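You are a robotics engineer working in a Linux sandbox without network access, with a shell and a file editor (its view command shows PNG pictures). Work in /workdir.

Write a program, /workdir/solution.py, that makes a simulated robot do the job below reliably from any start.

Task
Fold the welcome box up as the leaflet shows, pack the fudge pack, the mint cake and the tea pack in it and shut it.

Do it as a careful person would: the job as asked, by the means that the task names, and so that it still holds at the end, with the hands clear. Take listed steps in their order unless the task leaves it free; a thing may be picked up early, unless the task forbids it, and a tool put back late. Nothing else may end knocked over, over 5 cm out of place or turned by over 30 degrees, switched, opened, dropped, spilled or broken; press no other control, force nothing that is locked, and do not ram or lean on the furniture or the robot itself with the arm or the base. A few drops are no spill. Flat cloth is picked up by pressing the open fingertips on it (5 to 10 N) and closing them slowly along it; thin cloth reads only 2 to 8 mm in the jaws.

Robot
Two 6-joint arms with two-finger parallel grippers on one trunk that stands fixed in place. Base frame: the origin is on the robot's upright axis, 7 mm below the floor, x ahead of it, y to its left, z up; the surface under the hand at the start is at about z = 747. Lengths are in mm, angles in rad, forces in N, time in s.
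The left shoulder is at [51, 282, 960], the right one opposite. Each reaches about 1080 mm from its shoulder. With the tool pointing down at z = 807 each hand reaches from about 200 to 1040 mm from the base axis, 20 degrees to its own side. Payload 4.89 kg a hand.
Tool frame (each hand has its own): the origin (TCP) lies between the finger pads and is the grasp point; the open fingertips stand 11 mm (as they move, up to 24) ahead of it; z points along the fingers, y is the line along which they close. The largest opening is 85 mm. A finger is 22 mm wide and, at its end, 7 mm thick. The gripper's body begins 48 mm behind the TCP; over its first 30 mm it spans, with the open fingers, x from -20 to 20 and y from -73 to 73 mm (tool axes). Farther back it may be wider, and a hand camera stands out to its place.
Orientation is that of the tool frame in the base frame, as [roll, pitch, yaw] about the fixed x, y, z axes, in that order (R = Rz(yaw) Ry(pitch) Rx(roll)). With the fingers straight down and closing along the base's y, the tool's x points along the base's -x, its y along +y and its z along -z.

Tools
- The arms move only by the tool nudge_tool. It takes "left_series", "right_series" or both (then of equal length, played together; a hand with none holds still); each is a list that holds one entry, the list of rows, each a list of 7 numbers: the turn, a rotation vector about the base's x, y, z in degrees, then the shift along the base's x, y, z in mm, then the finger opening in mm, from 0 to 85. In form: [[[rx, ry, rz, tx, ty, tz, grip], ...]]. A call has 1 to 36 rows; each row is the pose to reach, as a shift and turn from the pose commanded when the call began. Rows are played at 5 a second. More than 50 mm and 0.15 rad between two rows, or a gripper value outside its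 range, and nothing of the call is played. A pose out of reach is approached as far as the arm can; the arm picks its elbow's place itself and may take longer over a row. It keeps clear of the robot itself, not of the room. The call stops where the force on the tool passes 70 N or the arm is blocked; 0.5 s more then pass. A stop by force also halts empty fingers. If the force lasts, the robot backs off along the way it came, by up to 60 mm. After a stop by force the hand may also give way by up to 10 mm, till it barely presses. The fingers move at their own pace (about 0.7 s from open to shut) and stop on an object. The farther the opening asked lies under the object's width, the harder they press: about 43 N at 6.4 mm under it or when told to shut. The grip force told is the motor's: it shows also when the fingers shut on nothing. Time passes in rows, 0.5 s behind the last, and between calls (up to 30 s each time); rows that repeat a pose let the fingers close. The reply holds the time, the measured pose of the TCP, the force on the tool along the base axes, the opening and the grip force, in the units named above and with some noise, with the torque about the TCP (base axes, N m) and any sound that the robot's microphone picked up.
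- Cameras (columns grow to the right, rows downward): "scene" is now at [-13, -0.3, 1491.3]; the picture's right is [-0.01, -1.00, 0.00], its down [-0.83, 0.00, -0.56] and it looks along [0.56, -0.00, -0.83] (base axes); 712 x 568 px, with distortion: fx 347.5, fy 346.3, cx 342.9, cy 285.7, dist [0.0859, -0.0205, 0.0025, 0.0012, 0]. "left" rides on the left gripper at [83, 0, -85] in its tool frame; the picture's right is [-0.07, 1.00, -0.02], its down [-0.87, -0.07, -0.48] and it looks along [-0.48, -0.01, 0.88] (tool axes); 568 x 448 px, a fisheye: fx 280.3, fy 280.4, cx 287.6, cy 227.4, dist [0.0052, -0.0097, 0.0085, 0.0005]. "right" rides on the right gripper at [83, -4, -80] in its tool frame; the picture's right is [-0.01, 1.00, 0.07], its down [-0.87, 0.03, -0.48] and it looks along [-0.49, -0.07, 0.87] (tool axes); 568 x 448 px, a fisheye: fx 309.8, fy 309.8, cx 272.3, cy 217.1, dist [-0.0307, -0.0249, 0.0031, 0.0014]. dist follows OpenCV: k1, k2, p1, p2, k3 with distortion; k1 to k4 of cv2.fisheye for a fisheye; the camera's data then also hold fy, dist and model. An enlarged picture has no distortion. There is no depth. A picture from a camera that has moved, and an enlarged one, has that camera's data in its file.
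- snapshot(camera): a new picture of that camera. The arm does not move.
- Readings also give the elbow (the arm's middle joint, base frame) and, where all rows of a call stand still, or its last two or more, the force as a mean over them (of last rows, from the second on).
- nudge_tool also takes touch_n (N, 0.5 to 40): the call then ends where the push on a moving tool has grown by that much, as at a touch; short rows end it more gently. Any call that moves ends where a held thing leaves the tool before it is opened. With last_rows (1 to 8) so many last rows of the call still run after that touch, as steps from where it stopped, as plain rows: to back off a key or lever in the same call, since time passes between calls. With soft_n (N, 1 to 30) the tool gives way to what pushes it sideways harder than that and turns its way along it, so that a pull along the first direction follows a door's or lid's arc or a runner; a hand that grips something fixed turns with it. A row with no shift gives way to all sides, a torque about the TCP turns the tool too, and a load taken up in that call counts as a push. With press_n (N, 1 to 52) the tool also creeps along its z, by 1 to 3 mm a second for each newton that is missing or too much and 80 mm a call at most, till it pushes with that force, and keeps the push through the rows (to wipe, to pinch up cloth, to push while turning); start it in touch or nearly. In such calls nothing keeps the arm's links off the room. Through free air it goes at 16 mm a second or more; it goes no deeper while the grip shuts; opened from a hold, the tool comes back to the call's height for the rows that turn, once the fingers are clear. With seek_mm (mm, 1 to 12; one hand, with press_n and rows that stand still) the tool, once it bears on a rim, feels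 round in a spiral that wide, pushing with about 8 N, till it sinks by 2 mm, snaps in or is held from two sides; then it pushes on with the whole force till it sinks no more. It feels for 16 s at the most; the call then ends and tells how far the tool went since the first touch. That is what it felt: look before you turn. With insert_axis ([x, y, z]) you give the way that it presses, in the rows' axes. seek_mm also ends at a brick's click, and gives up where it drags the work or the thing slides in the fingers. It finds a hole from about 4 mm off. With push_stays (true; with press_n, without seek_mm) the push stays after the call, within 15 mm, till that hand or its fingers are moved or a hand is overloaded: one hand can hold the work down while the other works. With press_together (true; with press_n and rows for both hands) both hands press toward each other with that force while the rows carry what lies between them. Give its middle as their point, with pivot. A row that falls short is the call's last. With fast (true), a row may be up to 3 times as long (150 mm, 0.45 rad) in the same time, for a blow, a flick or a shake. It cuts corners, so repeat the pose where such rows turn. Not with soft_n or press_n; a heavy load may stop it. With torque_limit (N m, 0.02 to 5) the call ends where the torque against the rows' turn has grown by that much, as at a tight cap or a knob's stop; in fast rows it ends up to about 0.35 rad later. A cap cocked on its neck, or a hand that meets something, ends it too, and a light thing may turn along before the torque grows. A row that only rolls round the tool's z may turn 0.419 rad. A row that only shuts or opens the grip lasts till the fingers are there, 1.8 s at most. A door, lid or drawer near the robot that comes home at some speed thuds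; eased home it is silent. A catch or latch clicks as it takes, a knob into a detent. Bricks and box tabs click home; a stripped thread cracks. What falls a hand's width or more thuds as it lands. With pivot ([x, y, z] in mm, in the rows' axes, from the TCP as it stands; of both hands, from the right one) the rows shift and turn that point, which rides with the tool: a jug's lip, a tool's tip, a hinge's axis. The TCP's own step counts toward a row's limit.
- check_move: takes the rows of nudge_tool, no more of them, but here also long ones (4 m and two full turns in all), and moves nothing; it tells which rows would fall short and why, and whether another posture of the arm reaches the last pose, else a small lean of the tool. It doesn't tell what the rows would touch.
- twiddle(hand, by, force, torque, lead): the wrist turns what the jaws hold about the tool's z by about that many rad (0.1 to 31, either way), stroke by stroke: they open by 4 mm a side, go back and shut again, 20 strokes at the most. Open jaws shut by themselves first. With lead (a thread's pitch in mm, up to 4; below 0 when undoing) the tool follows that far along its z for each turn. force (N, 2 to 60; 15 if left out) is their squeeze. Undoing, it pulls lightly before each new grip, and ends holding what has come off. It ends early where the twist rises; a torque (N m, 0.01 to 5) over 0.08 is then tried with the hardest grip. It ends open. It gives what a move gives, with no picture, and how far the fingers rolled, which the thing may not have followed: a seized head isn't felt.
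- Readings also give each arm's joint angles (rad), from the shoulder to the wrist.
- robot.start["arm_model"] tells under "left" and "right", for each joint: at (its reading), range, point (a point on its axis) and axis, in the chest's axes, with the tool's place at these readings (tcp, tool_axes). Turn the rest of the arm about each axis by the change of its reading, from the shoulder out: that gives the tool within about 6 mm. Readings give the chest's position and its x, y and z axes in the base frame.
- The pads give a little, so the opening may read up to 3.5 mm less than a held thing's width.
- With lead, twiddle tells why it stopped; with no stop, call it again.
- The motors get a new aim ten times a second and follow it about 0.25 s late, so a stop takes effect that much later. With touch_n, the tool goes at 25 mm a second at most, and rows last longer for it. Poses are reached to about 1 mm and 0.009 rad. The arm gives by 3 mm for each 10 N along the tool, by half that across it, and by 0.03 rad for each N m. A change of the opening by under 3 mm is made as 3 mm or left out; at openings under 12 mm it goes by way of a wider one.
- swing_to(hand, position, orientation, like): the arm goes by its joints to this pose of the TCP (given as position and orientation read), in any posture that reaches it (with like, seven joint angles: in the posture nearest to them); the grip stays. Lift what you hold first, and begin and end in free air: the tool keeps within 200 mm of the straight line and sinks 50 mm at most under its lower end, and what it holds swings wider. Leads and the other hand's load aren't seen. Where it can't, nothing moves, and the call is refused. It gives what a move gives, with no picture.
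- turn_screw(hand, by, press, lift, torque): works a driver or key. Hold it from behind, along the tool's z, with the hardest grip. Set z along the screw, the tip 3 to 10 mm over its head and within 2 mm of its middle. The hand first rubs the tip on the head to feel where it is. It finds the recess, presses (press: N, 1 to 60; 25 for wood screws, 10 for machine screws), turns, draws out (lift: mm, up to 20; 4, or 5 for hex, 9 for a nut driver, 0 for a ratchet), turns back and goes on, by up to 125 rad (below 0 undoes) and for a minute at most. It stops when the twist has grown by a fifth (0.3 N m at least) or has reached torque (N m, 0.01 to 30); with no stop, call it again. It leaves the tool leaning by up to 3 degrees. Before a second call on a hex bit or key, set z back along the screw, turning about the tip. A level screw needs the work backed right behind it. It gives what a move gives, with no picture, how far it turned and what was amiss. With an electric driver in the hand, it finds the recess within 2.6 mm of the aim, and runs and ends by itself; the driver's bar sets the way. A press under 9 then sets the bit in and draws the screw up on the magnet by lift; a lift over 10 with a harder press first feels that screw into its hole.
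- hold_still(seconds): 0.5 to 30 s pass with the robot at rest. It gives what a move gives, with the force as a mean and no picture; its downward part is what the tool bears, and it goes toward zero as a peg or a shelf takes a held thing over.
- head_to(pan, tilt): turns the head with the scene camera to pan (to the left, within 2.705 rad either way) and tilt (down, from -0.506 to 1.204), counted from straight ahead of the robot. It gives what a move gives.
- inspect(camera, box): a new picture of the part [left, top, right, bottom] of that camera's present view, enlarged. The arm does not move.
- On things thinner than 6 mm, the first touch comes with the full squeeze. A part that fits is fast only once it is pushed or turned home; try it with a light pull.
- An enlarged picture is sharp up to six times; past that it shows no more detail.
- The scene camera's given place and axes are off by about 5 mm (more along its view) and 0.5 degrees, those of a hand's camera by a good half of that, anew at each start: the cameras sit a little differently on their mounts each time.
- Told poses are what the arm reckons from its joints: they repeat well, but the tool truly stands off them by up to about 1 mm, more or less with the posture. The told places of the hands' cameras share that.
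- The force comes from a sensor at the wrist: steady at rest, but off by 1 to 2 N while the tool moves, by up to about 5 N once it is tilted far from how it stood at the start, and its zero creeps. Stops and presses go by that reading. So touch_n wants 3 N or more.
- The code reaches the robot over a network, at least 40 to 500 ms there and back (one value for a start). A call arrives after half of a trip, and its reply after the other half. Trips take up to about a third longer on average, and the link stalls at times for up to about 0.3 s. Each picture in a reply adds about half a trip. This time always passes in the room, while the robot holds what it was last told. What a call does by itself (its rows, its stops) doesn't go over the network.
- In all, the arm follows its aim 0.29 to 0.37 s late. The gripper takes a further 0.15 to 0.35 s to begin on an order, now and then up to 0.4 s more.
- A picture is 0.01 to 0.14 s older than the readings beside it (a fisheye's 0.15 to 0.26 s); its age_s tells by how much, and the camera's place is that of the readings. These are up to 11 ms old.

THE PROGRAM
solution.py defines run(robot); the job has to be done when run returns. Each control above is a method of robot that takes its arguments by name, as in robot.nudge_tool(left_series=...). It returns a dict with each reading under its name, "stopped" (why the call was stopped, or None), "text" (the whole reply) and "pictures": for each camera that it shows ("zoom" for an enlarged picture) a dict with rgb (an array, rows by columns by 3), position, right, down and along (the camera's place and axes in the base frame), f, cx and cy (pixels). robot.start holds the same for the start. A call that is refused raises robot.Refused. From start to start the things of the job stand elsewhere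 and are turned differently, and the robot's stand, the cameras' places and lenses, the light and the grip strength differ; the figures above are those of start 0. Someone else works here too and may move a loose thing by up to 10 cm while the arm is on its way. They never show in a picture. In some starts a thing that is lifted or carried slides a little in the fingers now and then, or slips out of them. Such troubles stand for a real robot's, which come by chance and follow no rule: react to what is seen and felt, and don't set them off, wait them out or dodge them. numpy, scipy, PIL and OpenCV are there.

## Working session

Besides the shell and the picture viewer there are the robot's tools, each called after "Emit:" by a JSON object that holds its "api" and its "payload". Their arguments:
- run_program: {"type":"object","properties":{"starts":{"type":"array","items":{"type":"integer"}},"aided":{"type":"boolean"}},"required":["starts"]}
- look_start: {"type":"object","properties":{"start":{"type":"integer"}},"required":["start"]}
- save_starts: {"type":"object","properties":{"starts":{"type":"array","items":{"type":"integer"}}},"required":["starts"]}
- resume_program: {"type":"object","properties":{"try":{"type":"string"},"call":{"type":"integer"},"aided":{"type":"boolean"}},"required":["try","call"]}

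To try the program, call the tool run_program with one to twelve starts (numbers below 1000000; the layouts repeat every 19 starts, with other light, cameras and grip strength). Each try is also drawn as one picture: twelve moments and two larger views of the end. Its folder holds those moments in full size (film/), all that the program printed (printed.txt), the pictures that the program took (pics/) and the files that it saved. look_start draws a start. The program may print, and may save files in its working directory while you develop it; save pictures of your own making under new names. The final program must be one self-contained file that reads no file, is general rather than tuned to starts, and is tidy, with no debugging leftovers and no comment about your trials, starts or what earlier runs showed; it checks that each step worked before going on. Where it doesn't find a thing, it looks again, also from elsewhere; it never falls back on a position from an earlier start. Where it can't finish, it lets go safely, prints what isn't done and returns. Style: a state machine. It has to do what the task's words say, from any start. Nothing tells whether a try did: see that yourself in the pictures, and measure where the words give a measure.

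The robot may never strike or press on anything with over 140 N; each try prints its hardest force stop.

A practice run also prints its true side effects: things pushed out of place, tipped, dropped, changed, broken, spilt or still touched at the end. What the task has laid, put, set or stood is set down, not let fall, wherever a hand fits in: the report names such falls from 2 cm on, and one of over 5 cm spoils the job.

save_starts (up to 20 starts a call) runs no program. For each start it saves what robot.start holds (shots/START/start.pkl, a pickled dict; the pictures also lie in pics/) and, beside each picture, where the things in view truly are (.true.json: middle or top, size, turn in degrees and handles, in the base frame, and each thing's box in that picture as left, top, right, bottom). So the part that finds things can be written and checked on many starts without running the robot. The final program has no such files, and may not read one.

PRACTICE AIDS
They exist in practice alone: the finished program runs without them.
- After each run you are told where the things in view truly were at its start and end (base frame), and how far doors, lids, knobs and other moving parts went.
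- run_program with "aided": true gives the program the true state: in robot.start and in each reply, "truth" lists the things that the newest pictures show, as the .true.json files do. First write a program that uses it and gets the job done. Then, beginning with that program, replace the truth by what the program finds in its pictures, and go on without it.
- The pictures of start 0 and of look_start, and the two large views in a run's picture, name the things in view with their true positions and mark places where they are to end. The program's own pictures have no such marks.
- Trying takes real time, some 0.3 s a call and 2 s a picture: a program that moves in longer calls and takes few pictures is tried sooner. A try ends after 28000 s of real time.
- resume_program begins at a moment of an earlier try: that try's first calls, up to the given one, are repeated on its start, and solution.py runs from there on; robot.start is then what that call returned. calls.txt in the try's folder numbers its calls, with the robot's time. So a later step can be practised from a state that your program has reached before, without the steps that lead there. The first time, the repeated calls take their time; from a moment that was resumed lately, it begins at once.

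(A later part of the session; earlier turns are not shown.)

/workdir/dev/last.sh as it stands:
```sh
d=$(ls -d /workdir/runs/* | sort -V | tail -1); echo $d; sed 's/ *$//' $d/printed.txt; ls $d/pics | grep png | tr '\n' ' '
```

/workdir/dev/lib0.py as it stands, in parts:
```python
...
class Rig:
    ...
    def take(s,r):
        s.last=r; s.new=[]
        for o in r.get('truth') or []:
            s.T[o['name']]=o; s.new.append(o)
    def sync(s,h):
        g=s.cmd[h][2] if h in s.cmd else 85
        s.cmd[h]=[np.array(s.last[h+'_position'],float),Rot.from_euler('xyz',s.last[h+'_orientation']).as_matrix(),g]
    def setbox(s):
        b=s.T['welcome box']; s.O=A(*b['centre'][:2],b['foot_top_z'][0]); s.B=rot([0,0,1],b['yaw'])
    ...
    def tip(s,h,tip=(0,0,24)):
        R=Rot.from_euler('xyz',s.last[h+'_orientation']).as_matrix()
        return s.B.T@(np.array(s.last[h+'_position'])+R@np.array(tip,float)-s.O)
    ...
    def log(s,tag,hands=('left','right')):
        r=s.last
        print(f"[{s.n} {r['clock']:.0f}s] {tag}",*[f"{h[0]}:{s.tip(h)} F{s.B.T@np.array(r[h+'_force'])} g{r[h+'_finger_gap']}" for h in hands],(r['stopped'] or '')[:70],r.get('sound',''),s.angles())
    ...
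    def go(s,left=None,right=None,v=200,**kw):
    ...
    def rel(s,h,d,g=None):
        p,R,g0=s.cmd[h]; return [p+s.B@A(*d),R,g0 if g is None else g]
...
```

```bash
sh /workdir/dev/last.sh
```

```text
/workdir/runs/012_start16
dict_keys(['stopped', 'text', 'clock', 'left_position', 'left_orientation', 'left_force', 'left_mean force', 'left_ft_torque', 'left_finger_gap', 'left_grip_force', 'left_joint angles', 'left_elbow', 'right_position', 'right_orientation', 'right_force', 'right_mean force', 'right_ft_torque', 'right_finger_gap', 'right_grip_force', 'right_joint angles', 'right_elbow', "right joints allow a turn about the tool's z of", 'chest position', 'chest axes', 'head pan, tilt', 'truth', 'pictures', 'arm_model']) dict_keys([])
[0 29s] start l:[40.6 29.1  9.6] F[-2.7  0.7 23.9] g0.0 r:[  38.4 -126.2   32. ] F[ 0.8 -7.8  0.3] g0.0   @498,-4,736,-87,t0 F=35.5
[1 31s] top 60 r:[  38.9 -106.5   44.9] F[-0.9 -6.6  2.7] g0.0   @500,-4,736,-87,t0 F=57.9 Louter=0.1 RBe=0.1
[2 33s] rel r:[  38.9 -134.5    1.9] F[0.3 0.3 0.7] g0.0   @500,-4,736,-87,t0 F=27.4 Louter=0.1 RBe=0.1
[2 37s] wait r:[  38.9 -134.5    1.9] F[0.1 0.1 0.6] g0.0   @500,-4,736,-87,t0 F=27.4 Louter=0.1 RBe=0.1
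[3 41s] top 90 r:[ 39.6 -74.   52.5] F[-0.3 -3.5  1.6] g0.0   @500,-4,736,-87,t0 F=89.5 Louter=0.1 RBe=0.1
[4 43s] rel r:[  39.9 -127.5   20.5] F[-0.3  0.   0.5] g0.0   @500,-4,736,-87,t0 F=45.2 Louter=0.1 RBe=0.1
[4 47s] wait r:[  39.9 -127.4   20.7] F[ 0.2 -0.1  0.7] g0.0   @500,-4,736,-87,t0 F=45.2 Louter=0.1 RBe=0.1
[5 51s] top 105 r:[ 39.2 -61.3  51.3] F[-0.8 -4.2 -0.7] g0.0   @500,-4,736,-87,t0 F=104.1 Louter=0.1 RBe=0.1
[6 53s] rel r:[  39.7 -117.2   34.1] F[-0.1  0.4  0.4] g0.0   @500,-4,736,-87,t0 F=53.2 Louter=0.1 RBe=0.1
[6 56s] wait r:[  39.7 -117.    34.3] F[-0.3  0.3  0.3] g0.0   @500,-4,736,-87,t0 F=53.2 Louter=0.1 RBe=0.1
[7 61s] top 120 r:[ 39.9 -49.5  47.1] F[-0.5 -3.4  1.6] g0.0   @500,-4,736,-87,t0 F=118.4 Louter=0.1 RBe=0.1
[8 63s] rel r:[  40.  -104.7   43.9] F[0.1 0.6 0.5] g0.0   @500,-4,736,-87,t0 F=62.1 Louter=0.1 RBe=0.1
[8 66s] wait r:[  39.7 -104.9   44.2] F[0.1 0.3 0. ] g0.0   @500,-4,736,-87,t0 F=62 Louter=0.1 RBe=0.1
[9 71s] top 135 r:[ 39.5 -38.   40. ] F[-0.9 -3.6  1.6] g0.0   @500,-4,736,-87,t0 F=133.5 RBe=0.1
[10 73s] rel r:[ 39.7 -89.8  50.4] F[ 0.1 -0.1  0.4] g0.0   @500,-4,736,-87,t0 F=75.3 RBe=0.1
[10 76s] wait r:[ 39.6 -89.8  50.4] F[-0.  -0.6  0.3] g0.0   @500,-4,736,-87,t0 F=75.3 RBe=0.1
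[11 81s] top 150 r:[ 39.3 -30.6  31.9] F[-0.5 -7.5  8.6] g0.0   @500,-4,736,-87,t0 F=145.4 LFe=-23.7 RBe=0.1 RFe=-23.7
[12 83s] rel r:[ 39.8 -73.9  52.6] F[-0.1 -0.3 -0.2] g0.0   @500,-4,736,-87,t0 F=90.3 LFe=-8 RBe=0.1 RFe=-8
[12 86s] wait r:[ 39.9 -73.7  52.7] F[ 0.2 -0.7  0. ] g0.0   @500,-4,736,-87,t0 F=90.4 LFe=-8 RBe=0.1 RFe=-8
[12 107s] wait r:[ 39.9 -73.7  52.7] F[ 0.3 -0.8  0. ] g0.0   @500,-4,736,-87,t0 F=90.5 LFe=-8 RBe=0.1 RFe=-8
ls: cannot access '/workdir/runs/012_start16/pics': No such file or directory
```

```bash
cd /workdir
cat > dev/e1.py <<'E'
def main(robot):
    g=Rig(robot); g.setbox(); P=g.pose; R=('right',)
    zl=(0.64,0,-.766); D=(0,0,-1)
    g.go(left=P((0,40,30),zl,(-1,0,0)),right=P((0,-144,30),g=30))
    g.go(right=P((0,-144,-3),g=30),touch_n=4); w0=g.tip('right')[2]; g.log('table')
    g.go(left=P((0,40,-3),zl,(-1,0,0)),right=P((0,-144,w0-1.5),g=30),v=40);g.log('hold');g.setbox()
    v0=-138
    def arc(th,I=1,down=0):
        t=np.radians(th); L=63-I
        return P((0,v0+63-L*np.cos(t)-1.5*np.sin(t),w0-1.5+63*np.sin(t)+1.5*(1-np.cos(t))-down),g=30)
    g.go(right=[arc(0,9)]*3,v=25); g.log('pre',R)
    for a in (0,10,20,30):
        g.go(right=[arc(th,np.interp(th,[0,20,40],[9,10,3])) for th in np.arange(a+2.5,a+11,2.5)]); g.log(f'lift {a+10}',R)
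    g.go(right=[P((0,-150,40)),P((0,-150,60))]); g.log('rel',R); g.setbox()
    # back right ear, full fold
    X=(1,0,0)
    g.go(left=[g.rel('left',(0,0,40)),P((0,90,30),zl,(-1,0,0))],right=[P((176,90,70),D,X),P((176,90,20),D,X)])
    g.go(right=P((176,90,-3),D,X),touch_n=4); w0=g.tip('right')[2]; g.log('table')
    g.go(left=P((0,90,2),zl,(-1,0,0)),right=P((176,90,w0-1),D,X),v=40);g.log('hold');g.setbox()
    def arc(th,I=1,down=0):
        t=np.radians(th); L=59.5-I
        return P((111+L*np.cos(t)+1.5*np.sin(t),90,w0-1+59.5*np.sin(t)+1.5*(1-np.cos(t))-down),D,X)
    def push(th,r=45):
        t=np.radians(th)
        return P((111+r*np.cos(t)+1.5*np.sin(t),90,w0+1.5+r*np.sin(t)-1.5*np.cos(t)),D,X)
    g.go(right=[arc(0,5)]*3,v=25); g.log('pre',R)
    g.go(right=[arc(th,np.interp(th,[0,20,40],[5,5,2]),np.interp(th,[30,70],[0,14])) for th in np.arange(5,91,5)]); g.log('90',R)
    now=90
    for top in (120,150,165,175,185):
        g.go(right=[push(t) for t in range(int(now),top,10)]+[push(top)]*2); g.log(f'top {top}',R)
        g.go(right=[push(120),push(90),arc(50,0,10)]); g.log('rel',R)
E
cat dev/lib0.py dev/e1.py > solution.py
```

```text
(no output)
```

Emit:
{"api": "run_program", "payload": {"starts": [4,9], "aided": true}}

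```text
start 4: the program ran to its end; ended at 50 s after 24 calls; force stops 0; side effects: welcome box back is still touched; picture: runs/013_start4/film.png
truly, at the start (base frame, mm): welcome box middle [524.0, -20.0, 732.0], turned -80.0 degrees; fudge pack middle [486.0, 320.0, 741.0], turned -117.0 degrees; welcome box inside top [528.0, -19.0, 733.0], turned -80.0 degrees; mint cake middle [655.0, -340.0, 738.0], turned -30.0 degrees; tea pack middle [831.0, -216.0, 742.0], turned -159.0 degrees; welcome box left back ear middle [596.0, 123.0, 732.0], turned to 0.0 degrees (shut 90.0, open 0.0); welcome box left inner wall middle [490.0, 181.0, 732.0], turned to 0.0 degrees (shut 90.0, open 0.0); welcome box left wall top middle [496.0, 148.0, 732.0], turned to 0.0 degrees (shut 90.0, open 0.0); welcome box left outer wall middle [502.0, 113.0, 732.0], turned to 0.0 degrees (shut 90.0, open 0.0); welcome box left lid wing middle [693.0, 126.0, 732.0], turned to 0.0 degrees (shut 90.0, open 0.0); welcome box right inner wall middle [558.0, -221.0, 732.0], turned to 0.0 degrees (shut 90.0, open 0.0); welcome box right wall top middle [553.0, -187.0, 732.0], turned to 0.0 degrees (shut 90.0, open 0.0); welcome box back wall middle [619.0, -4.0, 732.0], turned to -0.0 degrees (shut 90.0, open 0.0); welcome box left front ear middle [410.0, 91.0, 732.0], turned to -0.0 degrees (shut 90.0, open 0.0); welcome box lid middle [711.0, 12.0, 732.0], turned to 0.0 degrees (shut 90.0, open 0.0); welcome box right outer wall middle [547.0, -153.0, 732.0], turned to 0.0 degrees (shut 90.0, open 0.0)
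truly, at the end (base frame, mm): welcome box middle [527.0, -18.0, 732.0], turned -80.0 degrees; fudge pack middle [486.0, 320.0, 741.0], turned -117.0 degrees; welcome box inside top [531.0, -18.0, 734.0], turned -80.0 degrees; mint cake middle [655.0, -340.0, 738.0], turned -30.0 degrees; tea pack middle [831.0, -216.0, 742.0], turned -159.0 degrees; welcome box back wall middle [621.0, -2.0, 732.0], turned to 0.0 degrees (shut 90.0, open 0.0); welcome box right back ear middle [636.0, -97.0, 761.0], turned to 96.8 degrees (shut 90.0, open 0.0); welcome box lid middle [714.0, 14.0, 732.0], turned to 0.1 degrees (shut 90.0, open 0.0); welcome box right outer wall middle [550.0, -151.0, 732.0], turned to 0.0 degrees (shut 90.0, open 0.0); welcome box right wall top middle [556.0, -186.0, 732.0], turned to -0.0 degrees (shut 90.0, open 0.0); welcome box left back ear middle [598.0, 125.0, 732.0], turned to 0.1 degrees (shut 90.0, open 0.0); welcome box right inner wall middle [562.0, -219.0, 732.0], turned to -0.0 degrees (shut 90.0, open 0.0); welcome box right lid wing middle [735.0, -100.0, 732.0], turned to 0.2 degrees (shut 90.0, open 0.0); welcome box left lid wing middle [695.0, 128.0, 732.0], turned to 0.1 degrees (shut 90.0, open 0.0); welcome box left outer wall middle [504.0, 115.0, 732.0], turned to 0.0 degrees (shut 90.0, open 0.0); welcome box left wall top middle [498.0, 149.0, 732.0], turned to -0.0 degrees (shut 90.0, open 0.0)
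truly, parts that move: welcome box left back ear turns from 90 (shut) to 0 (open) degrees: 0 at the start, 0 to 0.1 on the way, 0.1 at the end; welcome box left inner wall turns from 90 (shut) to 0 (open) degrees: 0 at the start, 0 to 0 on the way, 0 at the end; welcome box left wall top turns from 90 (shut) to 0 (open) degrees: 0 at the start, 0 to 0 on the way, -0 at the end; welcome box left outer wall turns from 90 (shut) to 0 (open) degrees: 0 at the start, 0 to 0.1 on the way, 0 at the end; welcome box left lid wing turns from 90 (shut) to 0 (open) degrees: 0 at the start, 0 to 0.1 on the way, 0.1 at the end; welcome box right inner wall turns from 90 (shut) to 0 (open) degrees: 0 at the start, 0 to 0 on the way, -0 at the end; welcome box right wall top turns from 90 (shut) to 0 (open) degrees: 0 at the start, 0 to 0 on the way, -0 at the end; welcome box back wall turns from 90 (shut) to 0 (open) degrees: -0 at the start, -0 to -0 on the way, 0 at the end

start 9: the program ran to its end; ended at 53 s after 24 calls; force stops 0; side effects: welcome box back is still touched; picture: runs/013_start9/film.png
truly, at the start (base frame, mm): welcome box middle [569.0, 29.0, 741.0], turned -72.0 degrees; fudge pack middle [664.0, 336.0, 751.0], turned 121.0 degrees; welcome box inside top [573.0, 31.0, 743.0], turned -72.0 degrees; mint cake middle [638.0, -319.0, 748.0], turned -121.0 degrees; tea pack middle [874.0, -237.0, 752.0], turned 68.0 degrees; welcome box right inner wall middle [634.0, -165.0, 741.0], turned to 0.0 degrees (shut 90.0, open 0.0); welcome box left back ear middle [618.0, 181.0, 741.0], turned to 0.0 degrees (shut 90.0, open 0.0); welcome box left lid wing middle [714.0, 199.0, 741.0], turned to 0.0 degrees (shut 90.0, open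 0.0); welcome box left inner wall middle [505.0, 223.0, 741.0], turned to 0.0 degrees (shut 90.0, open 0.0); welcome box left wall top middle [516.0, 190.0, 741.0], turned to 0.0 degrees (shut 90.0, open 0.0); welcome box right wall top middle [623.0, -132.0, 741.0], turned to 0.0 degrees (shut 90.0, open 0.0); welcome box left outer wall middle [527.0, 157.0, 741.0], turned to 0.0 degrees (shut 90.0, open 0.0); welcome box right outer wall middle [612.0, -99.0, 741.0], turned to 0.0 degrees (shut 90.0, open 0.0); welcome box back wall middle [660.0, 59.0, 741.0], turned to -0.0 degrees (shut 90.0, open 0.0); welcome box lid middle [749.0, 89.0, 741.0], turned to -0.0 degrees (shut 90.0, open 0.0); welcome box right back ear middle [699.0, -63.0, 741.0], turned to 0.0 degrees (shut 90.0, open 0.0)
truly, at the end (base frame, mm): welcome box middle [572.0, 31.0, 741.0], turned -72.0 degrees; fudge pack middle [664.0, 336.0, 751.0], turned 121.0 degrees; welcome box inside top [576.0, 32.0, 743.0], turned -72.0 degrees; mint cake middle [638.0, -319.0, 748.0], turned -121.0 degrees; tea pack middle [874.0, -237.0, 752.0], turned 68.0 degrees; welcome box back wall middle [663.0, 61.0, 741.0], turned to -0.0 degrees (shut 90.0, open 0.0); welcome box right back ear middle [692.0, -31.0, 770.0], turned to 97.5 degrees (shut 90.0, open 0.0); welcome box lid middle [752.0, 90.0, 741.0], turned to 0.0 degrees (shut 90.0, open 0.0); welcome box right outer wall middle [614.0, -98.0, 741.0], turned to 0.0 degrees (shut 90.0, open 0.0); welcome box right wall top middle [625.0, -131.0, 741.0], turned to -0.0 degrees (shut 90.0, open 0.0); welcome box left back ear middle [622.0, 182.0, 741.0], turned to 0.0 degrees (shut 90.0, open 0.0); welcome box right inner wall middle [636.0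, -163.0, 741.0], turned to -0.0 degrees (shut 90.0, open 0.0); welcome box right lid wing middle [789.0, -20.0, 741.0], turned to 0.1 degrees (shut 90.0, open 0.0); welcome box left lid wing middle [718.0, 200.0, 741.0], turned to 0.0 degrees (shut 90.0, open 0.0); welcome box left outer wall middle [530.0, 159.0, 741.0], turned to 0.0 degrees (shut 90.0, open 0.0); welcome box left wall top middle [519.0, 192.0, 741.0], turned to -0.0 degrees (shut 90.0, open 0.0)
truly, parts that move: welcome box right inner wall turns from 90 (shut) to 0 (open) degrees: 0 at the start, 0 to 0 on the way, -0 at the end; welcome box left back ear turns from 90 (shut) to 0 (open) degrees: 0 at the start, 0 to 0 on the way, 0 at the end; welcome box left lid wing turns from 90 (shut) to 0 (open) degrees: 0 at the start, 0 to 0 on the way, 0 at the end; welcome box left inner wall turns from 90 (shut) to 0 (open) degrees: 0 at the start, 0 to 0 on the way, 0 at the end; welcome box left wall top turns from 90 (shut) to 0 (open) degrees: 0 at the start, 0 to 0 on the way, -0 at the end; welcome box right wall top turns from 90 (shut) to 0 (open) degrees: 0 at the start, 0 to 0 on the way, -0 at the end; welcome box left outer wall turns from 90 (shut) to 0 (open) degrees: 0 at the start, 0 to 0 on the way, 0 at the end; welcome box right outer wall turns from 90 (shut) to 0 (open) degrees: 0 at the start, 0 to 0 on the way, 0 at the end
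```

```bash
cd /workdir; for d in $(ls -d runs/* | sort -V | tail -2); do echo $d; stat -c %y $d/printed.txt; sed 's/ *$//' $d/printed.txt; done
```

```text
runs/013_start4
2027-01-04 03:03:40.214010199 +0000
[2 5s] table l:[-0.2 40.1 29.9] F[-1.3  0.5  3. ] g0.0 r:[  -0.7 -144.3    0.2] F[-0.8  0.3  0.9] g30.3 stopped in row 1 (right hand): the force on the tool changed by as muc  @524,-20,732,-80,t0
[3 7s] hold l:[ 0.1 40.4  9.9] F[-3.4 -5.3 33.4] g0.0 r:[  -0.9 -144.3    0.1] F[-0.2 -1.6  6. ] g30.3   @524,-20,732,-80,t0
[4 9s] pre r:[  -0.4 -134.6    0.3] F[ -0.7 -15.    8.6] g30.3   @527,-20,732,-80,t0
[5 11s] lift 10 r:[  -0.4 -133.     7.9] F[  1.3 -11.1  -1.7] g30.9   @528,-19,732,-80,t0 F=7 LBe=0.1 Louter=0.1
[6 12s] lift 20 r:[  -0.1 -131.    17.8] F[  1.8 -11.7  -2.3] g30.9   @528,-19,732,-80,t0 F=16.4 LBe=0.1 Louter=0.1
[7 14s] lift 30 r:[  -0.  -124.6   30.6] F[-0.7 -0.3 -0.5] g30.3   @528,-19,732,-80,t0 F=3 LBe=0.1 Louter=0.1
[8 15s] lift 40 r:[   0.2 -121.8   39.5] F[-0.8  0.1 -0.3] g30.3   @528,-19,732,-80,t0 F=3 LBe=0.1 Louter=0.1
[9 17s] rel r:[   0.  -150.2   59.7] F[-0.3 -0.  -0.1] g0.0   @528,-19,732,-80,t0 F=3 LBe=0.1 Louter=0.1
[11 23s] table l:[-0.3 90.  30.1] F[-1.1  0.6  2. ] g0.0 r:[176.   90.2   0.7] F[-0.4  0.4  0.8] g0.0 stopped in row 1 (right hand): the force on the tool changed by as muc  @526,-20,732,-80,t0 LBe=0.1
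[12 24s] hold l:[-0.2 90.1 10.1] F[-1.9 -3.1 21. ] g0.0 r:[176.   90.1   0.7] F[-0.   1.   2.6] g0.0   @527,-20,732,-80,t0 LBe=0.1
[13 26s] pre r:[169.3  90.5   0.7] F[11.7  0.8  2.9] g0.0   @527,-18,732,-80,t0 LBe=0.1
[14 30s] 90 r:[112.4  89.7  46.3] F[ 0.5 -0.4  0.3] g0.0   @527,-18,732,-80,t0 LBe=0.1 RBe=88.6 Rwing=0.2
[15 32s] top 120 r:[89.1 89.8 42.2] F[0.9 0.6 1.4] g0.0   @527,-18,732,-80,t0 LBe=0.1 RBe=118.4 Rwing=0.2
[16 33s] rel r:[149.8  89.9  35.8] F[-0.6 -0.8  0.8] g0.0   @527,-18,732,-80,t0 LBe=0.1 RBe=59.9 Rwing=0.2
[17 36s] top 150 r:[72.2 89.8 26.5] F[ 0.5 -0.3  0.7] g0.0   @527,-18,732,-80,t0 LBe=0.1 RBe=148.5 Rwing=0.2
[18 37s] rel r:[150.   90.5  36.3] F[-0.2 -0.3 -0.4] g0.0   @527,-18,732,-80,t0 LBe=0.1 RBe=76.2 Rwing=0.2
[19 40s] top 165 r:[67.6 89.8 15.6] F[-0.2  1.1  0.9] g0.0   @527,-18,732,-80,t0 LBe=0.1 RBe=163.9 Rwing=0.2
[20 41s] rel r:[150.3  89.8  35.7] F[-0.5  0.1 -0.1] g0.0   @527,-18,732,-80,t0 LBe=0.1 RBe=85.1 Rwing=0.2
[21 44s] top 175 r:[66.4 89.9  9.3] F[ 0.6 -0.3  4.8] g0.0   @527,-18,732,-80,t0 LBe=0.1 RBe=172 Rwing=0.2
[22 46s] rel r:[150.5  89.7  35.9] F[-1.  -0.   0.3] g0.0   @527,-18,732,-80,t0 LBe=0.1 RBe=92.3 Rwing=0.2
[23 49s] top 185 r:[66.3 90.2  9. ] F[ 6.4 -6.9 22.6] g0.0   @527,-18,732,-80,t0 LBe=0.1 Lwing=0.1 RBe=172 Rwing=0.2 lid=0.1
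[24 50s] rel r:[150.1  90.5  36. ] F[-0.4 -0.2 -0.2] g0.0   @527,-18,732,-80,t0 LBe=0.1 Lwing=0.1 RBe=96.9 Rwing=0.2 lid=0.1

runs/013_start9
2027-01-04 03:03:42.322110656 +0000
[2 6s] table l:[ 0.1 40.  30.3] F[ 0.7 -0.3 -0.3] g0.0 r:[  -0.1 -144.4   -0.8] F[-0.3  0.3  0.3] g30.4 stopped in row 1 (right hand): the force on the tool changed by as muc  @569,29,741,-72,t0
[3 8s] hold l:[-0.  40.   9.5] F[ 0.1 -5.3 28.6] g0.0 r:[  -0.  -144.6   -0.8] F[-0.1  1.   2.4] g30.4   @569,29,741,-72,t0
[4 10s] pre r:[  -0.7 -135.3   -0.8] F[  0.1 -17.2   9.7] g30.8   @572,30,741,-72,t0
[5 11s] lift 10 r:[  -0.4 -133.2    6.8] F[ -1.7 -11.3  -1.5] g30.4   @573,30,741,-72,t0 F=6.9
[6 13s] lift 20 r:[  -0.6 -131.2   16.9] F[ -0.3 -11.7  -1.5] g30.4   @573,30,741,-72,t0 F=16.4
[7 14s] lift 30 r:[  -0.  -125.    29.7] F[-0.3 -0.  -0.4] g30.4   @573,30,741,-72,t0 F=3.1
[8 16s] lift 40 r:[  -0.2 -122.5   38.6] F[-0.2  0.1 -0.4] g30.4   @573,30,741,-72,t0 F=3.1
[9 18s] rel r:[  -0.  -150.9   60.2] F[ 0.   0.  -0.6] g0.0   @573,30,741,-72,t0 F=3.1
[11 24s] table l:[-0.  90.1 30.2] F[ 0.7 -0.3 -0.4] g0.0 r:[176.   90.3  -0.4] F[-0.1 -0.2  0.6] g0.0 stopped in row 1 (right hand): the force on the tool changed by as muc  @572,30,741,-72,t0
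[12 25s] hold l:[ 0.2 90.1  9.8] F[-0.2 -2.9 15.3] g0.0 r:[176.   90.1  -0.4] F[ 0.3 -0.1  2.2] g0.0   @572,30,741,-72,t0
[13 27s] pre r:[169.9  90.5  -0.5] F[10.   0.2  2.3] g0.0   @572,31,741,-72,t0
[14 32s] 90 r:[112.8  89.7  45.6] F[ 0.6  0.2 -0.3] g0.0   @572,31,741,-72,t0 RBe=88.7
[15 34s] top 120 r:[89.4 89.6 40.9] F[ 0.8 -0.6  0.1] g0.0   @572,31,741,-72,t0 RBe=118.8
[16 35s] rel r:[149.9  89.7  34.7] F[-0.3 -0.1 -0.2] g0.0   @572,31,741,-72,t0 RBe=60.5
[17 38s] top 150 r:[73.1 89.8 25.5] F[ 0.5 -0.3  0.8] g0.0   @572,31,741,-72,t0 RBe=148.2
[18 39s] rel r:[150.4  89.   34.9] F[-0.3 -0.3  0. ] g0.0   @572,31,741,-72,t0 RBe=76.4
[19 42s] top 165 r:[67.3 89.9 14.5] F[0.3 0.1 0.6] g0.0   @572,31,741,-72,t0 RBe=164.1
[20 43s] rel r:[149.9  89.5  34.9] F[0.  0.  0.4] g0.0   @572,31,741,-72,t0 RBe=85.6
[21 46s] top 175 r:[66.4 89.7  8.4] F[ 1.6 -0.2  4.5] g0.0   @572,31,741,-72,t0 RBe=172
[22 48s] rel r:[150.5  89.7  34.7] F[-0.2 -0.   0.3] g0.0   @572,31,741,-72,t0 RBe=93.1
[23 51s] top 185 r:[66.4 89.8  8. ] F[ 3.2 -5.8 20.4] g0.0   @572,31,741,-72,t0 RBe=172 Rwing=0.1
[24 53s] rel r:[150.2  89.7  35.1] F[-0.2 -0.3  0.2] g0.0   @572,31,741,-72,t0 RBe=97.6 Rwing=0.1
```

```bash
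cd /workdir
cat > dev/e1.py <<'E'
def main(robot):
    g=Rig(robot); g.setbox(); P=g.pose; R=('right',)
    zl=(0.64,0,-.766); D=(0,0,-1)
    g.go(left=P((0,45,30),zl,(-1,0,0)),right=P((0,-144,30),g=30))
    g.go(right=P((0,-144,-3),g=30),touch_n=4); w0=g.tip('right')[2]
    g.go(left=P((0,45,-4),zl,(-1,0,0)),right=P((0,-144,w0-1),g=30),v=40);g.log('hold');g.setbox()
    v0=-138
    def arc(th,I=1,down=0):
        t=np.radians(th); L=63-I
        return P((0,v0+63-L*np.cos(t)-1.5*np.sin(t),w0-1+L*np.sin(t)+1.5*(1-np.cos(t))-down),g=30)
    def push(th,r=48):
        t=np.radians(th)
        return P((0,v0+63-r*np.cos(t)-1.5*np.sin(t),1.5+r*np.sin(t)-1.5*np.cos(t)),g=30)
    g.go(right=[arc(0,0),arc(0,8),arc(0,8)],left=[g.cmd['left'],g.rel('left',(0,-7,0))],v=25); g.log('pre')
    for a in (0,10,20,30,40,50):
        g.go(right=[arc(th,np.interp(th,[0,20,40,60],[8,9,8,3]),np.interp(th,[40,60],[0,8])) for th in np.arange(a+2.5,a+11,2.5)]); g.log(f'lift {a+10}',R)
    g.go(right=[arc(t,0,14) for t in (70,80,90)],left=g.rel('left',(0,7,0)))
    for hold in (0,0,0,0,5,15,30):
        g.go(right=[push(t) for t in (90,105,120,130,135,135)]); g.log('top',R)
        if hold: g.take(robot.hold_still(seconds=hold)); g.log(f'held {hold}',R)
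        g.go(right=[push(120),push(90),arc(55,0,14)]); g.log('rel',R)
E
cat dev/lib0.py dev/e1.py > solution.py
```

```text
(no output)
```

Emit:
{"api": "run_program", "payload": {"starts": [4], "aided": true}}

```text
start 4: the program ran to its end; ended at 96 s after 28 calls; force stops 0; side effects: welcome box is still touched; picture: runs/014_start4/film.png
truly, at the start (base frame, mm): welcome box middle [524.0, -20.0, 732.0], turned -80.0 degrees; fudge pack middle [486.0, 320.0, 741.0], turned -117.0 degrees; welcome box inside top [528.0, -19.0, 733.0], turned -80.0 degrees; mint cake middle [655.0, -340.0, 738.0], turned -30.0 degrees; tea pack middle [831.0, -216.0, 742.0], turned -159.0 degrees; welcome box left back ear middle [596.0, 123.0, 732.0], turned to 0.0 degrees (shut 90.0, open 0.0); welcome box left inner wall middle [490.0, 181.0, 732.0], turned to 0.0 degrees (shut 90.0, open 0.0); welcome box left wall top middle [496.0, 148.0, 732.0], turned to 0.0 degrees (shut 90.0, open 0.0); welcome box left outer wall middle [502.0, 113.0, 732.0], turned to 0.0 degrees (shut 90.0, open 0.0); welcome box left lid wing middle [693.0, 126.0, 732.0], turned to 0.0 degrees (shut 90.0, open 0.0); welcome box right inner wall middle [558.0, -221.0, 732.0], turned to 0.0 degrees (shut 90.0, open 0.0); welcome box right wall top middle [553.0, -187.0, 732.0], turned to 0.0 degrees (shut 90.0, open 0.0); welcome box back wall middle [619.0, -4.0, 732.0], turned to -0.0 degrees (shut 90.0, open 0.0); welcome box left front ear middle [410.0, 91.0, 732.0], turned to -0.0 degrees (shut 90.0, open 0.0); welcome box lid middle [711.0, 12.0, 732.0], turned to 0.0 degrees (shut 90.0, open 0.0); welcome box right outer wall middle [547.0, -153.0,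 732.0], turned to 0.0 degrees (shut 90.0, open 0.0)
truly, at the end (base frame, mm): welcome box middle [574.0, -12.0, 732.0], turned -80.0 degrees; fudge pack middle [486.0, 320.0, 741.0], turned -117.0 degrees; welcome box inside top [578.0, -11.0, 733.0], turned -80.0 degrees; mint cake middle [655.0, -340.0, 738.0], turned -30.0 degrees; tea pack middle [831.0, -216.0, 742.0], turned -159.0 degrees; welcome box front wall middle [487.0, -27.0, 751.0], turned to 38.4 degrees (shut 90.0, open 0.0); welcome box back wall middle [668.0, 5.0, 732.0], turned to -0.0 degrees (shut 90.0, open 0.0); welcome box left outer wall middle [550.0, 121.0, 732.0], turned to 0.0 degrees (shut 90.0, open 0.0); welcome box left front ear middle [465.0, 99.0, 751.0], turned to -0.0 degrees (shut 90.0, open 0.0); welcome box left back ear middle [644.0, 131.0, 732.0], turned to 0.0 degrees (shut 90.0, open 0.0); welcome box right outer wall middle [598.0, -145.0, 732.0], turned to 0.0 degrees (shut 90.0, open 0.0); welcome box right front ear middle [510.0, -154.0, 751.0], turned to -0.0 degrees (shut 90.0, open 0.0); welcome box left wall top middle [544.0, 155.0, 732.0], turned to -0.0 degrees (shut 90.0, open 0.0); welcome box right back ear middle [689.0, -122.0, 732.0], turned to 0.0 degrees (shut 90.0, open 0.0); welcome box right wall top middle [604.0, -179.0, 732.0], turned to -0.0 degrees (shut 90.0, open 0.0); welcome box left inner wall middle [538.0, 189.0, 732.0], turned to 0.0 degrees (shut 90.0, open 0.0)
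truly, parts that move: welcome box left back ear turns from 90 (shut) to 0 (open) degrees: 0 at the start, 0 to 0 on the way, 0 at the end; welcome box left inner wall turns from 90 (shut) to 0 (open) degrees: 0 at the start, 0 to 0 on the way, 0 at the end; welcome box left wall top turns from 90 (shut) to 0 (open) degrees: 0 at the start, 0 to 0 on the way, -0 at the end; welcome box left outer wall turns from 90 (shut) to 0 (open) degrees: 0 at the start, 0 to 0.1 on the way, 0 at the end; welcome box left lid wing turns from 90 (shut) to 0 (open) degrees: 0 at the start, 0 to 0 on the way, 0 at the end; welcome box right inner wall turns from 90 (shut) to 0 (open) degrees: 0 at the start, 0 to 0 on the way, 0 at the end; welcome box right wall top turns from 90 (shut) to 0 (open) degrees: 0 at the start, 0 to 0 on the way, -0 at the end; welcome box back wall turns from 90 (shut) to 0 (open) degrees: -0 at the start, -0 to 0.8 on the way, -0 at the end
```

```bash
sh /workdir/dev/last.sh
```

```text
/workdir/runs/014_start4
[3 7s] hold l:[-0.  44.8  9.8] F[-2.8 -5.8 36.4] g0.0 r:[  -0.2 -144.5   -0.1] F[-1.6  0.9  2.9] g30.9   @524,-20,732,-80,t0
[4 9s] pre l:[-0.  44.7  9.7] F[-0.4 14.4 32.3] g0.0 r:[  -0.5 -137.     0.1] F[  0.6 -18.8   8.8] g30.9   @524,-20,732,-80,t0
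[5 10s] lift 10 r:[  -0.6 -136.8    6.1] F[  0.2 -20.6  -0.5] g30.3   @525,-20,732,-80,t0 F=5.4
[6 12s] lift 20 r:[  -0.3 -135.1   15.5] F[ -0.2 -22.5   0. ] g30.3   @525,-20,732,-80,t0 F=13.9
[7 14s] lift 30 r:[  -0.4 -131.8   25.6] F[ -0.3 -23.6   3.7] g30.3   @525,-20,732,-80,t0 F=23.6
[8 15s] lift 40 r:[  -0.3 -125.8   36.8] F[  0.9 -22.6   9.7] g30.9   @525,-20,732,-80,t0 F=35.5
[9 17s] lift 50 r:[  -0.6 -120.6   43. ] F[  2.  -22.   13.5] g30.9   @525,-20,732,-80,t0 F=43.1
[10 19s] lift 60 r:[  -0.3 -111.9   50.7] F[  2.2 -20.7  20.9] g30.9   @525,-20,732,-80,t0 F=53.6
[12 23s] top r:[  0.2 -40.9  37. ] F[ 0.4 -3.7  1.7] g30.0   @574,-12,732,-80,t0 F=75.5
[13 24s] rel r:[   0.3 -111.6   37.4] F[-0.1  1.   0.1] g30.0   @574,-12,732,-80,t0 F=39.3
[14 26s] top r:[  0.  -40.5  36.3] F[-0.4 -0.   0. ] g30.0   @574,-12,732,-80,t0 F=39.3
[15 27s] rel r:[   0.4 -111.6   37.4] F[-0.2  0.1  0.3] g30.0   @574,-12,732,-80,t0 F=38.7
[16 29s] top r:[  0.  -40.5  36.1] F[-0.4 -0.6  0.4] g30.0   @574,-12,732,-80,t0 F=38.7
[17 31s] rel r:[   0.5 -111.7   37. ] F[-0.1  0.5  0.5] g30.0   @574,-12,732,-80,t0 F=38.7
[18 33s] top r:[  0.1 -41.2  36.8] F[-0.7 -0.5  0.5] g30.0   @574,-12,732,-80,t0 F=38.7
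[19 34s] rel r:[   0.3 -111.2   37.2] F[-0.5  0.1  0. ] g30.0   @574,-12,732,-80,t0 F=38.7
[20 36s] top r:[ -0.  -40.7  36.2] F[-0.4 -0.4  0.7] g30.0   @574,-12,732,-80,t0 F=38.7
[20 42s] held 5 r:[ -0.  -40.8  36.2] F[-0.7 -0.6  0.3] g30.0   @574,-12,732,-80,t0 F=38.7
[21 43s] rel r:[  -0.1 -111.5   36.8] F[-0.7  0.   0. ] g30.0   @574,-12,732,-80,t0 F=38.5
[22 45s] top r:[ -0.2 -41.   36.6] F[-0.5 -0.4  0.8] g30.0   @574,-12,732,-80,t0 F=38.5
[22 61s] held 15 r:[ -0.2 -41.1  36.6] F[-0.6 -0.5  0.6] g30.0   @574,-12,732,-80,t0 F=38.5
[23 62s] rel r:[   0.3 -111.1   37.3] F[-0.5  0.3 -0.4] g30.0   @574,-12,732,-80,t0 F=38.5
[24 64s] top r:[  0.2 -40.8  36.4] F[-0.9  0.4  0.5] g30.0   @574,-12,732,-80,t0 F=38.5
[24 95s] held 30 r:[  0.2 -40.9  36.5] F[-1.   0.2  0.6] g30.0   @574,-12,732,-80,t0 F=38.4
[25 96s] rel r:[   0.6 -111.1   37.3] F[-0.2  0.5  0.6] g30.0   @574,-12,732,-80,t0 F=38.4

000_left.png 000_right.png 000_scene.png 
```

```bash
cd /workdir
cat > dev/e1.py <<'E'
def main(robot):
    g=Rig(robot); g.setbox(); P=g.pose; R=('right',); g.log('start')
    v0=-138
    def arc(th,I=1,down=0):
        t=np.radians(th); L=63-I
        return P((0,v0+63-L*np.cos(t)-1.5*np.sin(t),-1+L*np.sin(t)+1.5*(1-np.cos(t))-down),g=30)
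    def push(th,r=48):
        t=np.radians(th)
        return P((0,v0+63-r*np.cos(t)-1.5*np.sin(t),1.5+r*np.sin(t)-1.5*np.cos(t)),g=30)
    g.go(right=g.rel('right',(0,-25,10)),left=g.rel('left',(0,7,0))); g.log('off'); g.sync('right');g.setbox()
    g.go(right=[P((0,-144,40),g=30),P((0,-142,3),g=30)])
    g.go(right=[arc(t,0,14) for t in range(20,91,10)]); g.log('90')
    for hold in (0,0,0,0,5,15,30):
        g.go(right=[push(t) for t in (90,105,120,130,135,135)]); g.log('top',R)
        if hold: g.take(robot.hold_still(seconds=hold)); g.log(f'held {hold}',R)
        g.go(right=[push(120),push(90),arc(55,0,14)]); g.log('rel',R)
E
cat dev/lib0.py dev/e1.py > solution.py
```

```text
(no output)
```

Emit:
{"api": "resume_program", "payload": {"try": "014_start4", "call": 9, "aided": true}}

```text
start 4: the program ran to its end; ended at 98 s after 20 calls; force stops 0; side effects: welcome box is still touched; picture: runs/015_start4/film.png
truly, at the start (base frame, mm): welcome box middle [524.0, -20.0, 732.0], turned -80.0 degrees; fudge pack middle [486.0, 320.0, 741.0], turned -117.0 degrees; welcome box inside top [528.0, -19.0, 733.0], turned -80.0 degrees; mint cake middle [655.0, -340.0, 738.0], turned -30.0 degrees; tea pack middle [831.0, -216.0, 742.0], turned -159.0 degrees; welcome box left back ear middle [596.0, 123.0, 732.0], turned to 0.0 degrees (shut 90.0, open 0.0); welcome box left inner wall middle [490.0, 181.0, 732.0], turned to 0.0 degrees (shut 90.0, open 0.0); welcome box left wall top middle [496.0, 148.0, 732.0], turned to 0.0 degrees (shut 90.0, open 0.0); welcome box left outer wall middle [502.0, 113.0, 732.0], turned to 0.0 degrees (shut 90.0, open 0.0); welcome box left lid wing middle [693.0, 126.0, 732.0], turned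 to 0.0 degrees (shut 90.0, open 0.0); welcome box right inner wall middle [558.0, -221.0, 732.0], turned to 0.0 degrees (shut 90.0, open 0.0); welcome box right wall top middle [553.0, -187.0, 732.0], turned to 0.0 degrees (shut 90.0, open 0.0); welcome box back wall middle [619.0, -4.0, 732.0], turned to -0.0 degrees (shut 90.0, open 0.0); welcome box left front ear middle [410.0, 91.0, 732.0], turned to -0.0 degrees (shut 90.0, open 0.0); welcome box lid middle [711.0, 12.0, 732.0], turned to 0.0 degrees (shut 90.0, open 0.0); welcome box right outer wall middle [547.0, -153.0, 732.0], turned to 0.0 degrees (shut 90.0, open 0.0)
truly, at the end (base frame, mm): welcome box middle [526.0, -20.0, 732.0], turned -80.0 degrees; fudge pack middle [486.0, 320.0, 741.0], turned -117.0 degrees; welcome box inside top [530.0, -19.0, 733.0], turned -80.0 degrees; mint cake middle [655.0, -340.0, 738.0], turned -30.0 degrees; tea pack middle [831.0, -216.0, 742.0], turned -159.0 degrees; welcome box front wall middle [457.0, -32.0, 763.0], turned to 79.8 degrees (shut 90.0, open 0.0); welcome box back wall middle [620.0, -4.0, 732.0], turned to 0.0 degrees (shut 90.0, open 0.0); welcome box left back ear middle [597.0, 123.0, 732.0], turned to 0.0 degrees (shut 90.0, open 0.0); welcome box left outer wall middle [503.0, 113.0, 732.0], turned to 0.0 degrees (shut 90.0, open 0.0); welcome box right front ear middle [479.0, -158.0, 762.0], turned to -0.7 degrees (shut 90.0, open 0.0); welcome box left front ear middle [436.0, 95.0, 762.0], turned to -0.7 degrees (shut 90.0, open 0.0); welcome box lid middle [713.0, 12.0, 732.0], turned to -0.0 degrees (shut 90.0, open 0.0); welcome box right back ear middle [640.0, -131.0, 732.0], turned to 0.0 degrees (shut 90.0, open 0.0); welcome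 box right outer wall middle [549.0, -153.0, 732.0], turned to 0.0 degrees (shut 90.0, open 0.0); welcome box left wall top middle [497.0, 147.0, 732.0], turned to -0.0 degrees (shut 90.0, open 0.0); welcome box left lid wing middle [695.0, 126.0, 732.0], turned to 0.0 degrees (shut 90.0, open 0.0)
truly, parts that move: welcome box left back ear turns from 90 (shut) to 0 (open) degrees: 0 at the start, 0 to 0 on the way, 0 at the end; welcome box left inner wall turns from 90 (shut) to 0 (open) degrees: 0 at the start, 0 to 0 on the way, 0 at the end; welcome box left wall top turns from 90 (shut) to 0 (open) degrees: 0 at the start, 0 to 0 on the way, -0 at the end; welcome box left outer wall turns from 90 (shut) to 0 (open) degrees: 0 at the start, 0 to 0 on the way, 0 at the end; welcome box left lid wing turns from 90 (shut) to 0 (open) degrees: 0 at the start, 0 to 0 on the way, 0 at the end; welcome box right inner wall turns from 90 (shut) to 0 (open) degrees: 0 at the start, 0 to 0 on the way, 0 at the end; welcome box right wall top turns from 90 (shut) to 0 (open) degrees: 0 at the start, 0 to 0 on the way, 0 at the end; welcome box back wall turns from 90 (shut) to 0 (open) degrees: -0 at the start, -0 to -0 on the way, 0 at the end
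```

```bash
sh /workdir/dev/last.sh
```

```text
/workdir/runs/015_start4
[0 17s] start l:[-0.2 43.8  9.9] F[-0.5 14.7 31.9] g0.0 r:[  -0.5 -121.7   43.3] F[  2.  -22.   13.5] g30.9   @525,-20,732,-80,t0 F=43.1
[1 18s] off l:[-0.2 43.8 10. ] F[-1.3 -3.9 36. ] g0.0 r:[  -0.3 -138.9   49.7] F[-0.4  0.2 -0.1] g30.3   @525,-20,732,-80,t0 F=16.7
[3 21s] 90 l:[-0.1 43.9 10. ] F[-1.5 -4.1 36.4] g0.0 r:[ -0.3 -78.1  49.7] F[-0.1 -3.   1.8] g30.9   @525,-20,732,-80,t0 F=88.7
[4 23s] top r:[ -0.  -43.1  37.3] F[ 0.5 -3.1  2. ] g30.9   @525,-20,732,-80,t0 F=133.2
[5 25s] rel r:[   0.3 -112.7   37.3] F[-0.1  0.1  0.4] g30.3   @525,-20,732,-80,t0 F=67.9
[6 27s] top r:[ -0.4 -43.1  37.2] F[ 0.4 -3.8  1.7] g30.9   @525,-20,732,-80,t0 F=133.5
[7 29s] rel r:[  -0.6 -112.    37.1] F[-1.1  0.1  0.8] g30.3   @525,-20,732,-80,t0 F=71.6
[8 31s] top r:[ -0.3 -42.5  36.6] F[-0.4 -5.1  1.3] g30.3   @525,-20,732,-80,t0 F=134.4 LFe=-0.4 RFe=-0.4
[9 32s] rel r:[  -0.  -112.4   37. ] F[-0.1 -0.3  0.2] g30.3   @525,-20,732,-80,t0 F=74.3 LFe=-0.6 RFe=-0.6
[10 34s] top r:[ -0.3 -42.2  36.9] F[-0.6 -5.2  1.4] g30.3   @525,-20,732,-80,t0 F=134.5 LFe=-0.7 RFe=-0.7
[11 36s] rel r:[  -0.4 -112.5   36.8] F[-0.2  0.5  0. ] g30.3   @525,-20,732,-80,t0 F=76 LFe=-0.7 RFe=-0.7
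[12 38s] top r:[ -0.3 -42.1  36.8] F[ 0.  -4.6  1.1] g30.3   @525,-20,732,-80,t0 F=134.5 LFe=-0.7 RFe=-0.7
[12 43s] held 5 r:[ -0.3 -41.9  36.8] F[-0.1 -4.8  1.2] g30.3   @525,-20,732,-80,t0 F=134.5 LFe=-0.7 RFe=-0.7
[13 44s] rel r:[  -0.5 -112.1   36.9] F[-0.8  0.7  0. ] g30.3   @525,-20,732,-80,t0 F=79.6 LFe=-0.7 RFe=-0.7
[14 46s] top r:[ -0.1 -41.9  37. ] F[ 0.  -3.4  1.4] g30.3   @525,-20,732,-80,t0 F=134.4 LFe=-0.7 RFe=-0.7
[14 62s] held 15 r:[ -0.1 -41.6  37. ] F[ 0.2 -2.8  1.6] g30.3   @525,-20,732,-80,t0 F=134.4 LFe=-0.7 RFe=-0.7
[15 64s] rel r:[  -0.3 -112.    36.7] F[-1.   0.5  0.4] g30.3   @525,-20,732,-80,t0 F=79.8 LFe=-0.7 RFe=-0.7
[16 66s] top r:[ -0.3 -42.   36.8] F[-0.5 -4.5  1.2] g30.3   @525,-20,732,-80,t0 F=134.3 LFe=-0.7 RFe=-0.7
[16 96s] held 30 r:[ -0.1 -41.6  36.9] F[-0.  -3.6  0.9] g30.3   @526,-20,732,-80,t0 F=134.2 LFe=-0.7 RFe=-0.7
[17 98s] rel r:[   0.  -112.2   37. ] F[-0.8  0.8  0.3] g30.3   @526,-20,732,-80,t0 F=79.8 LFe=-0.7 RFe=-0.7
ls: cannot access '/workdir/runs/015_start4/pics': No such file or directory
```

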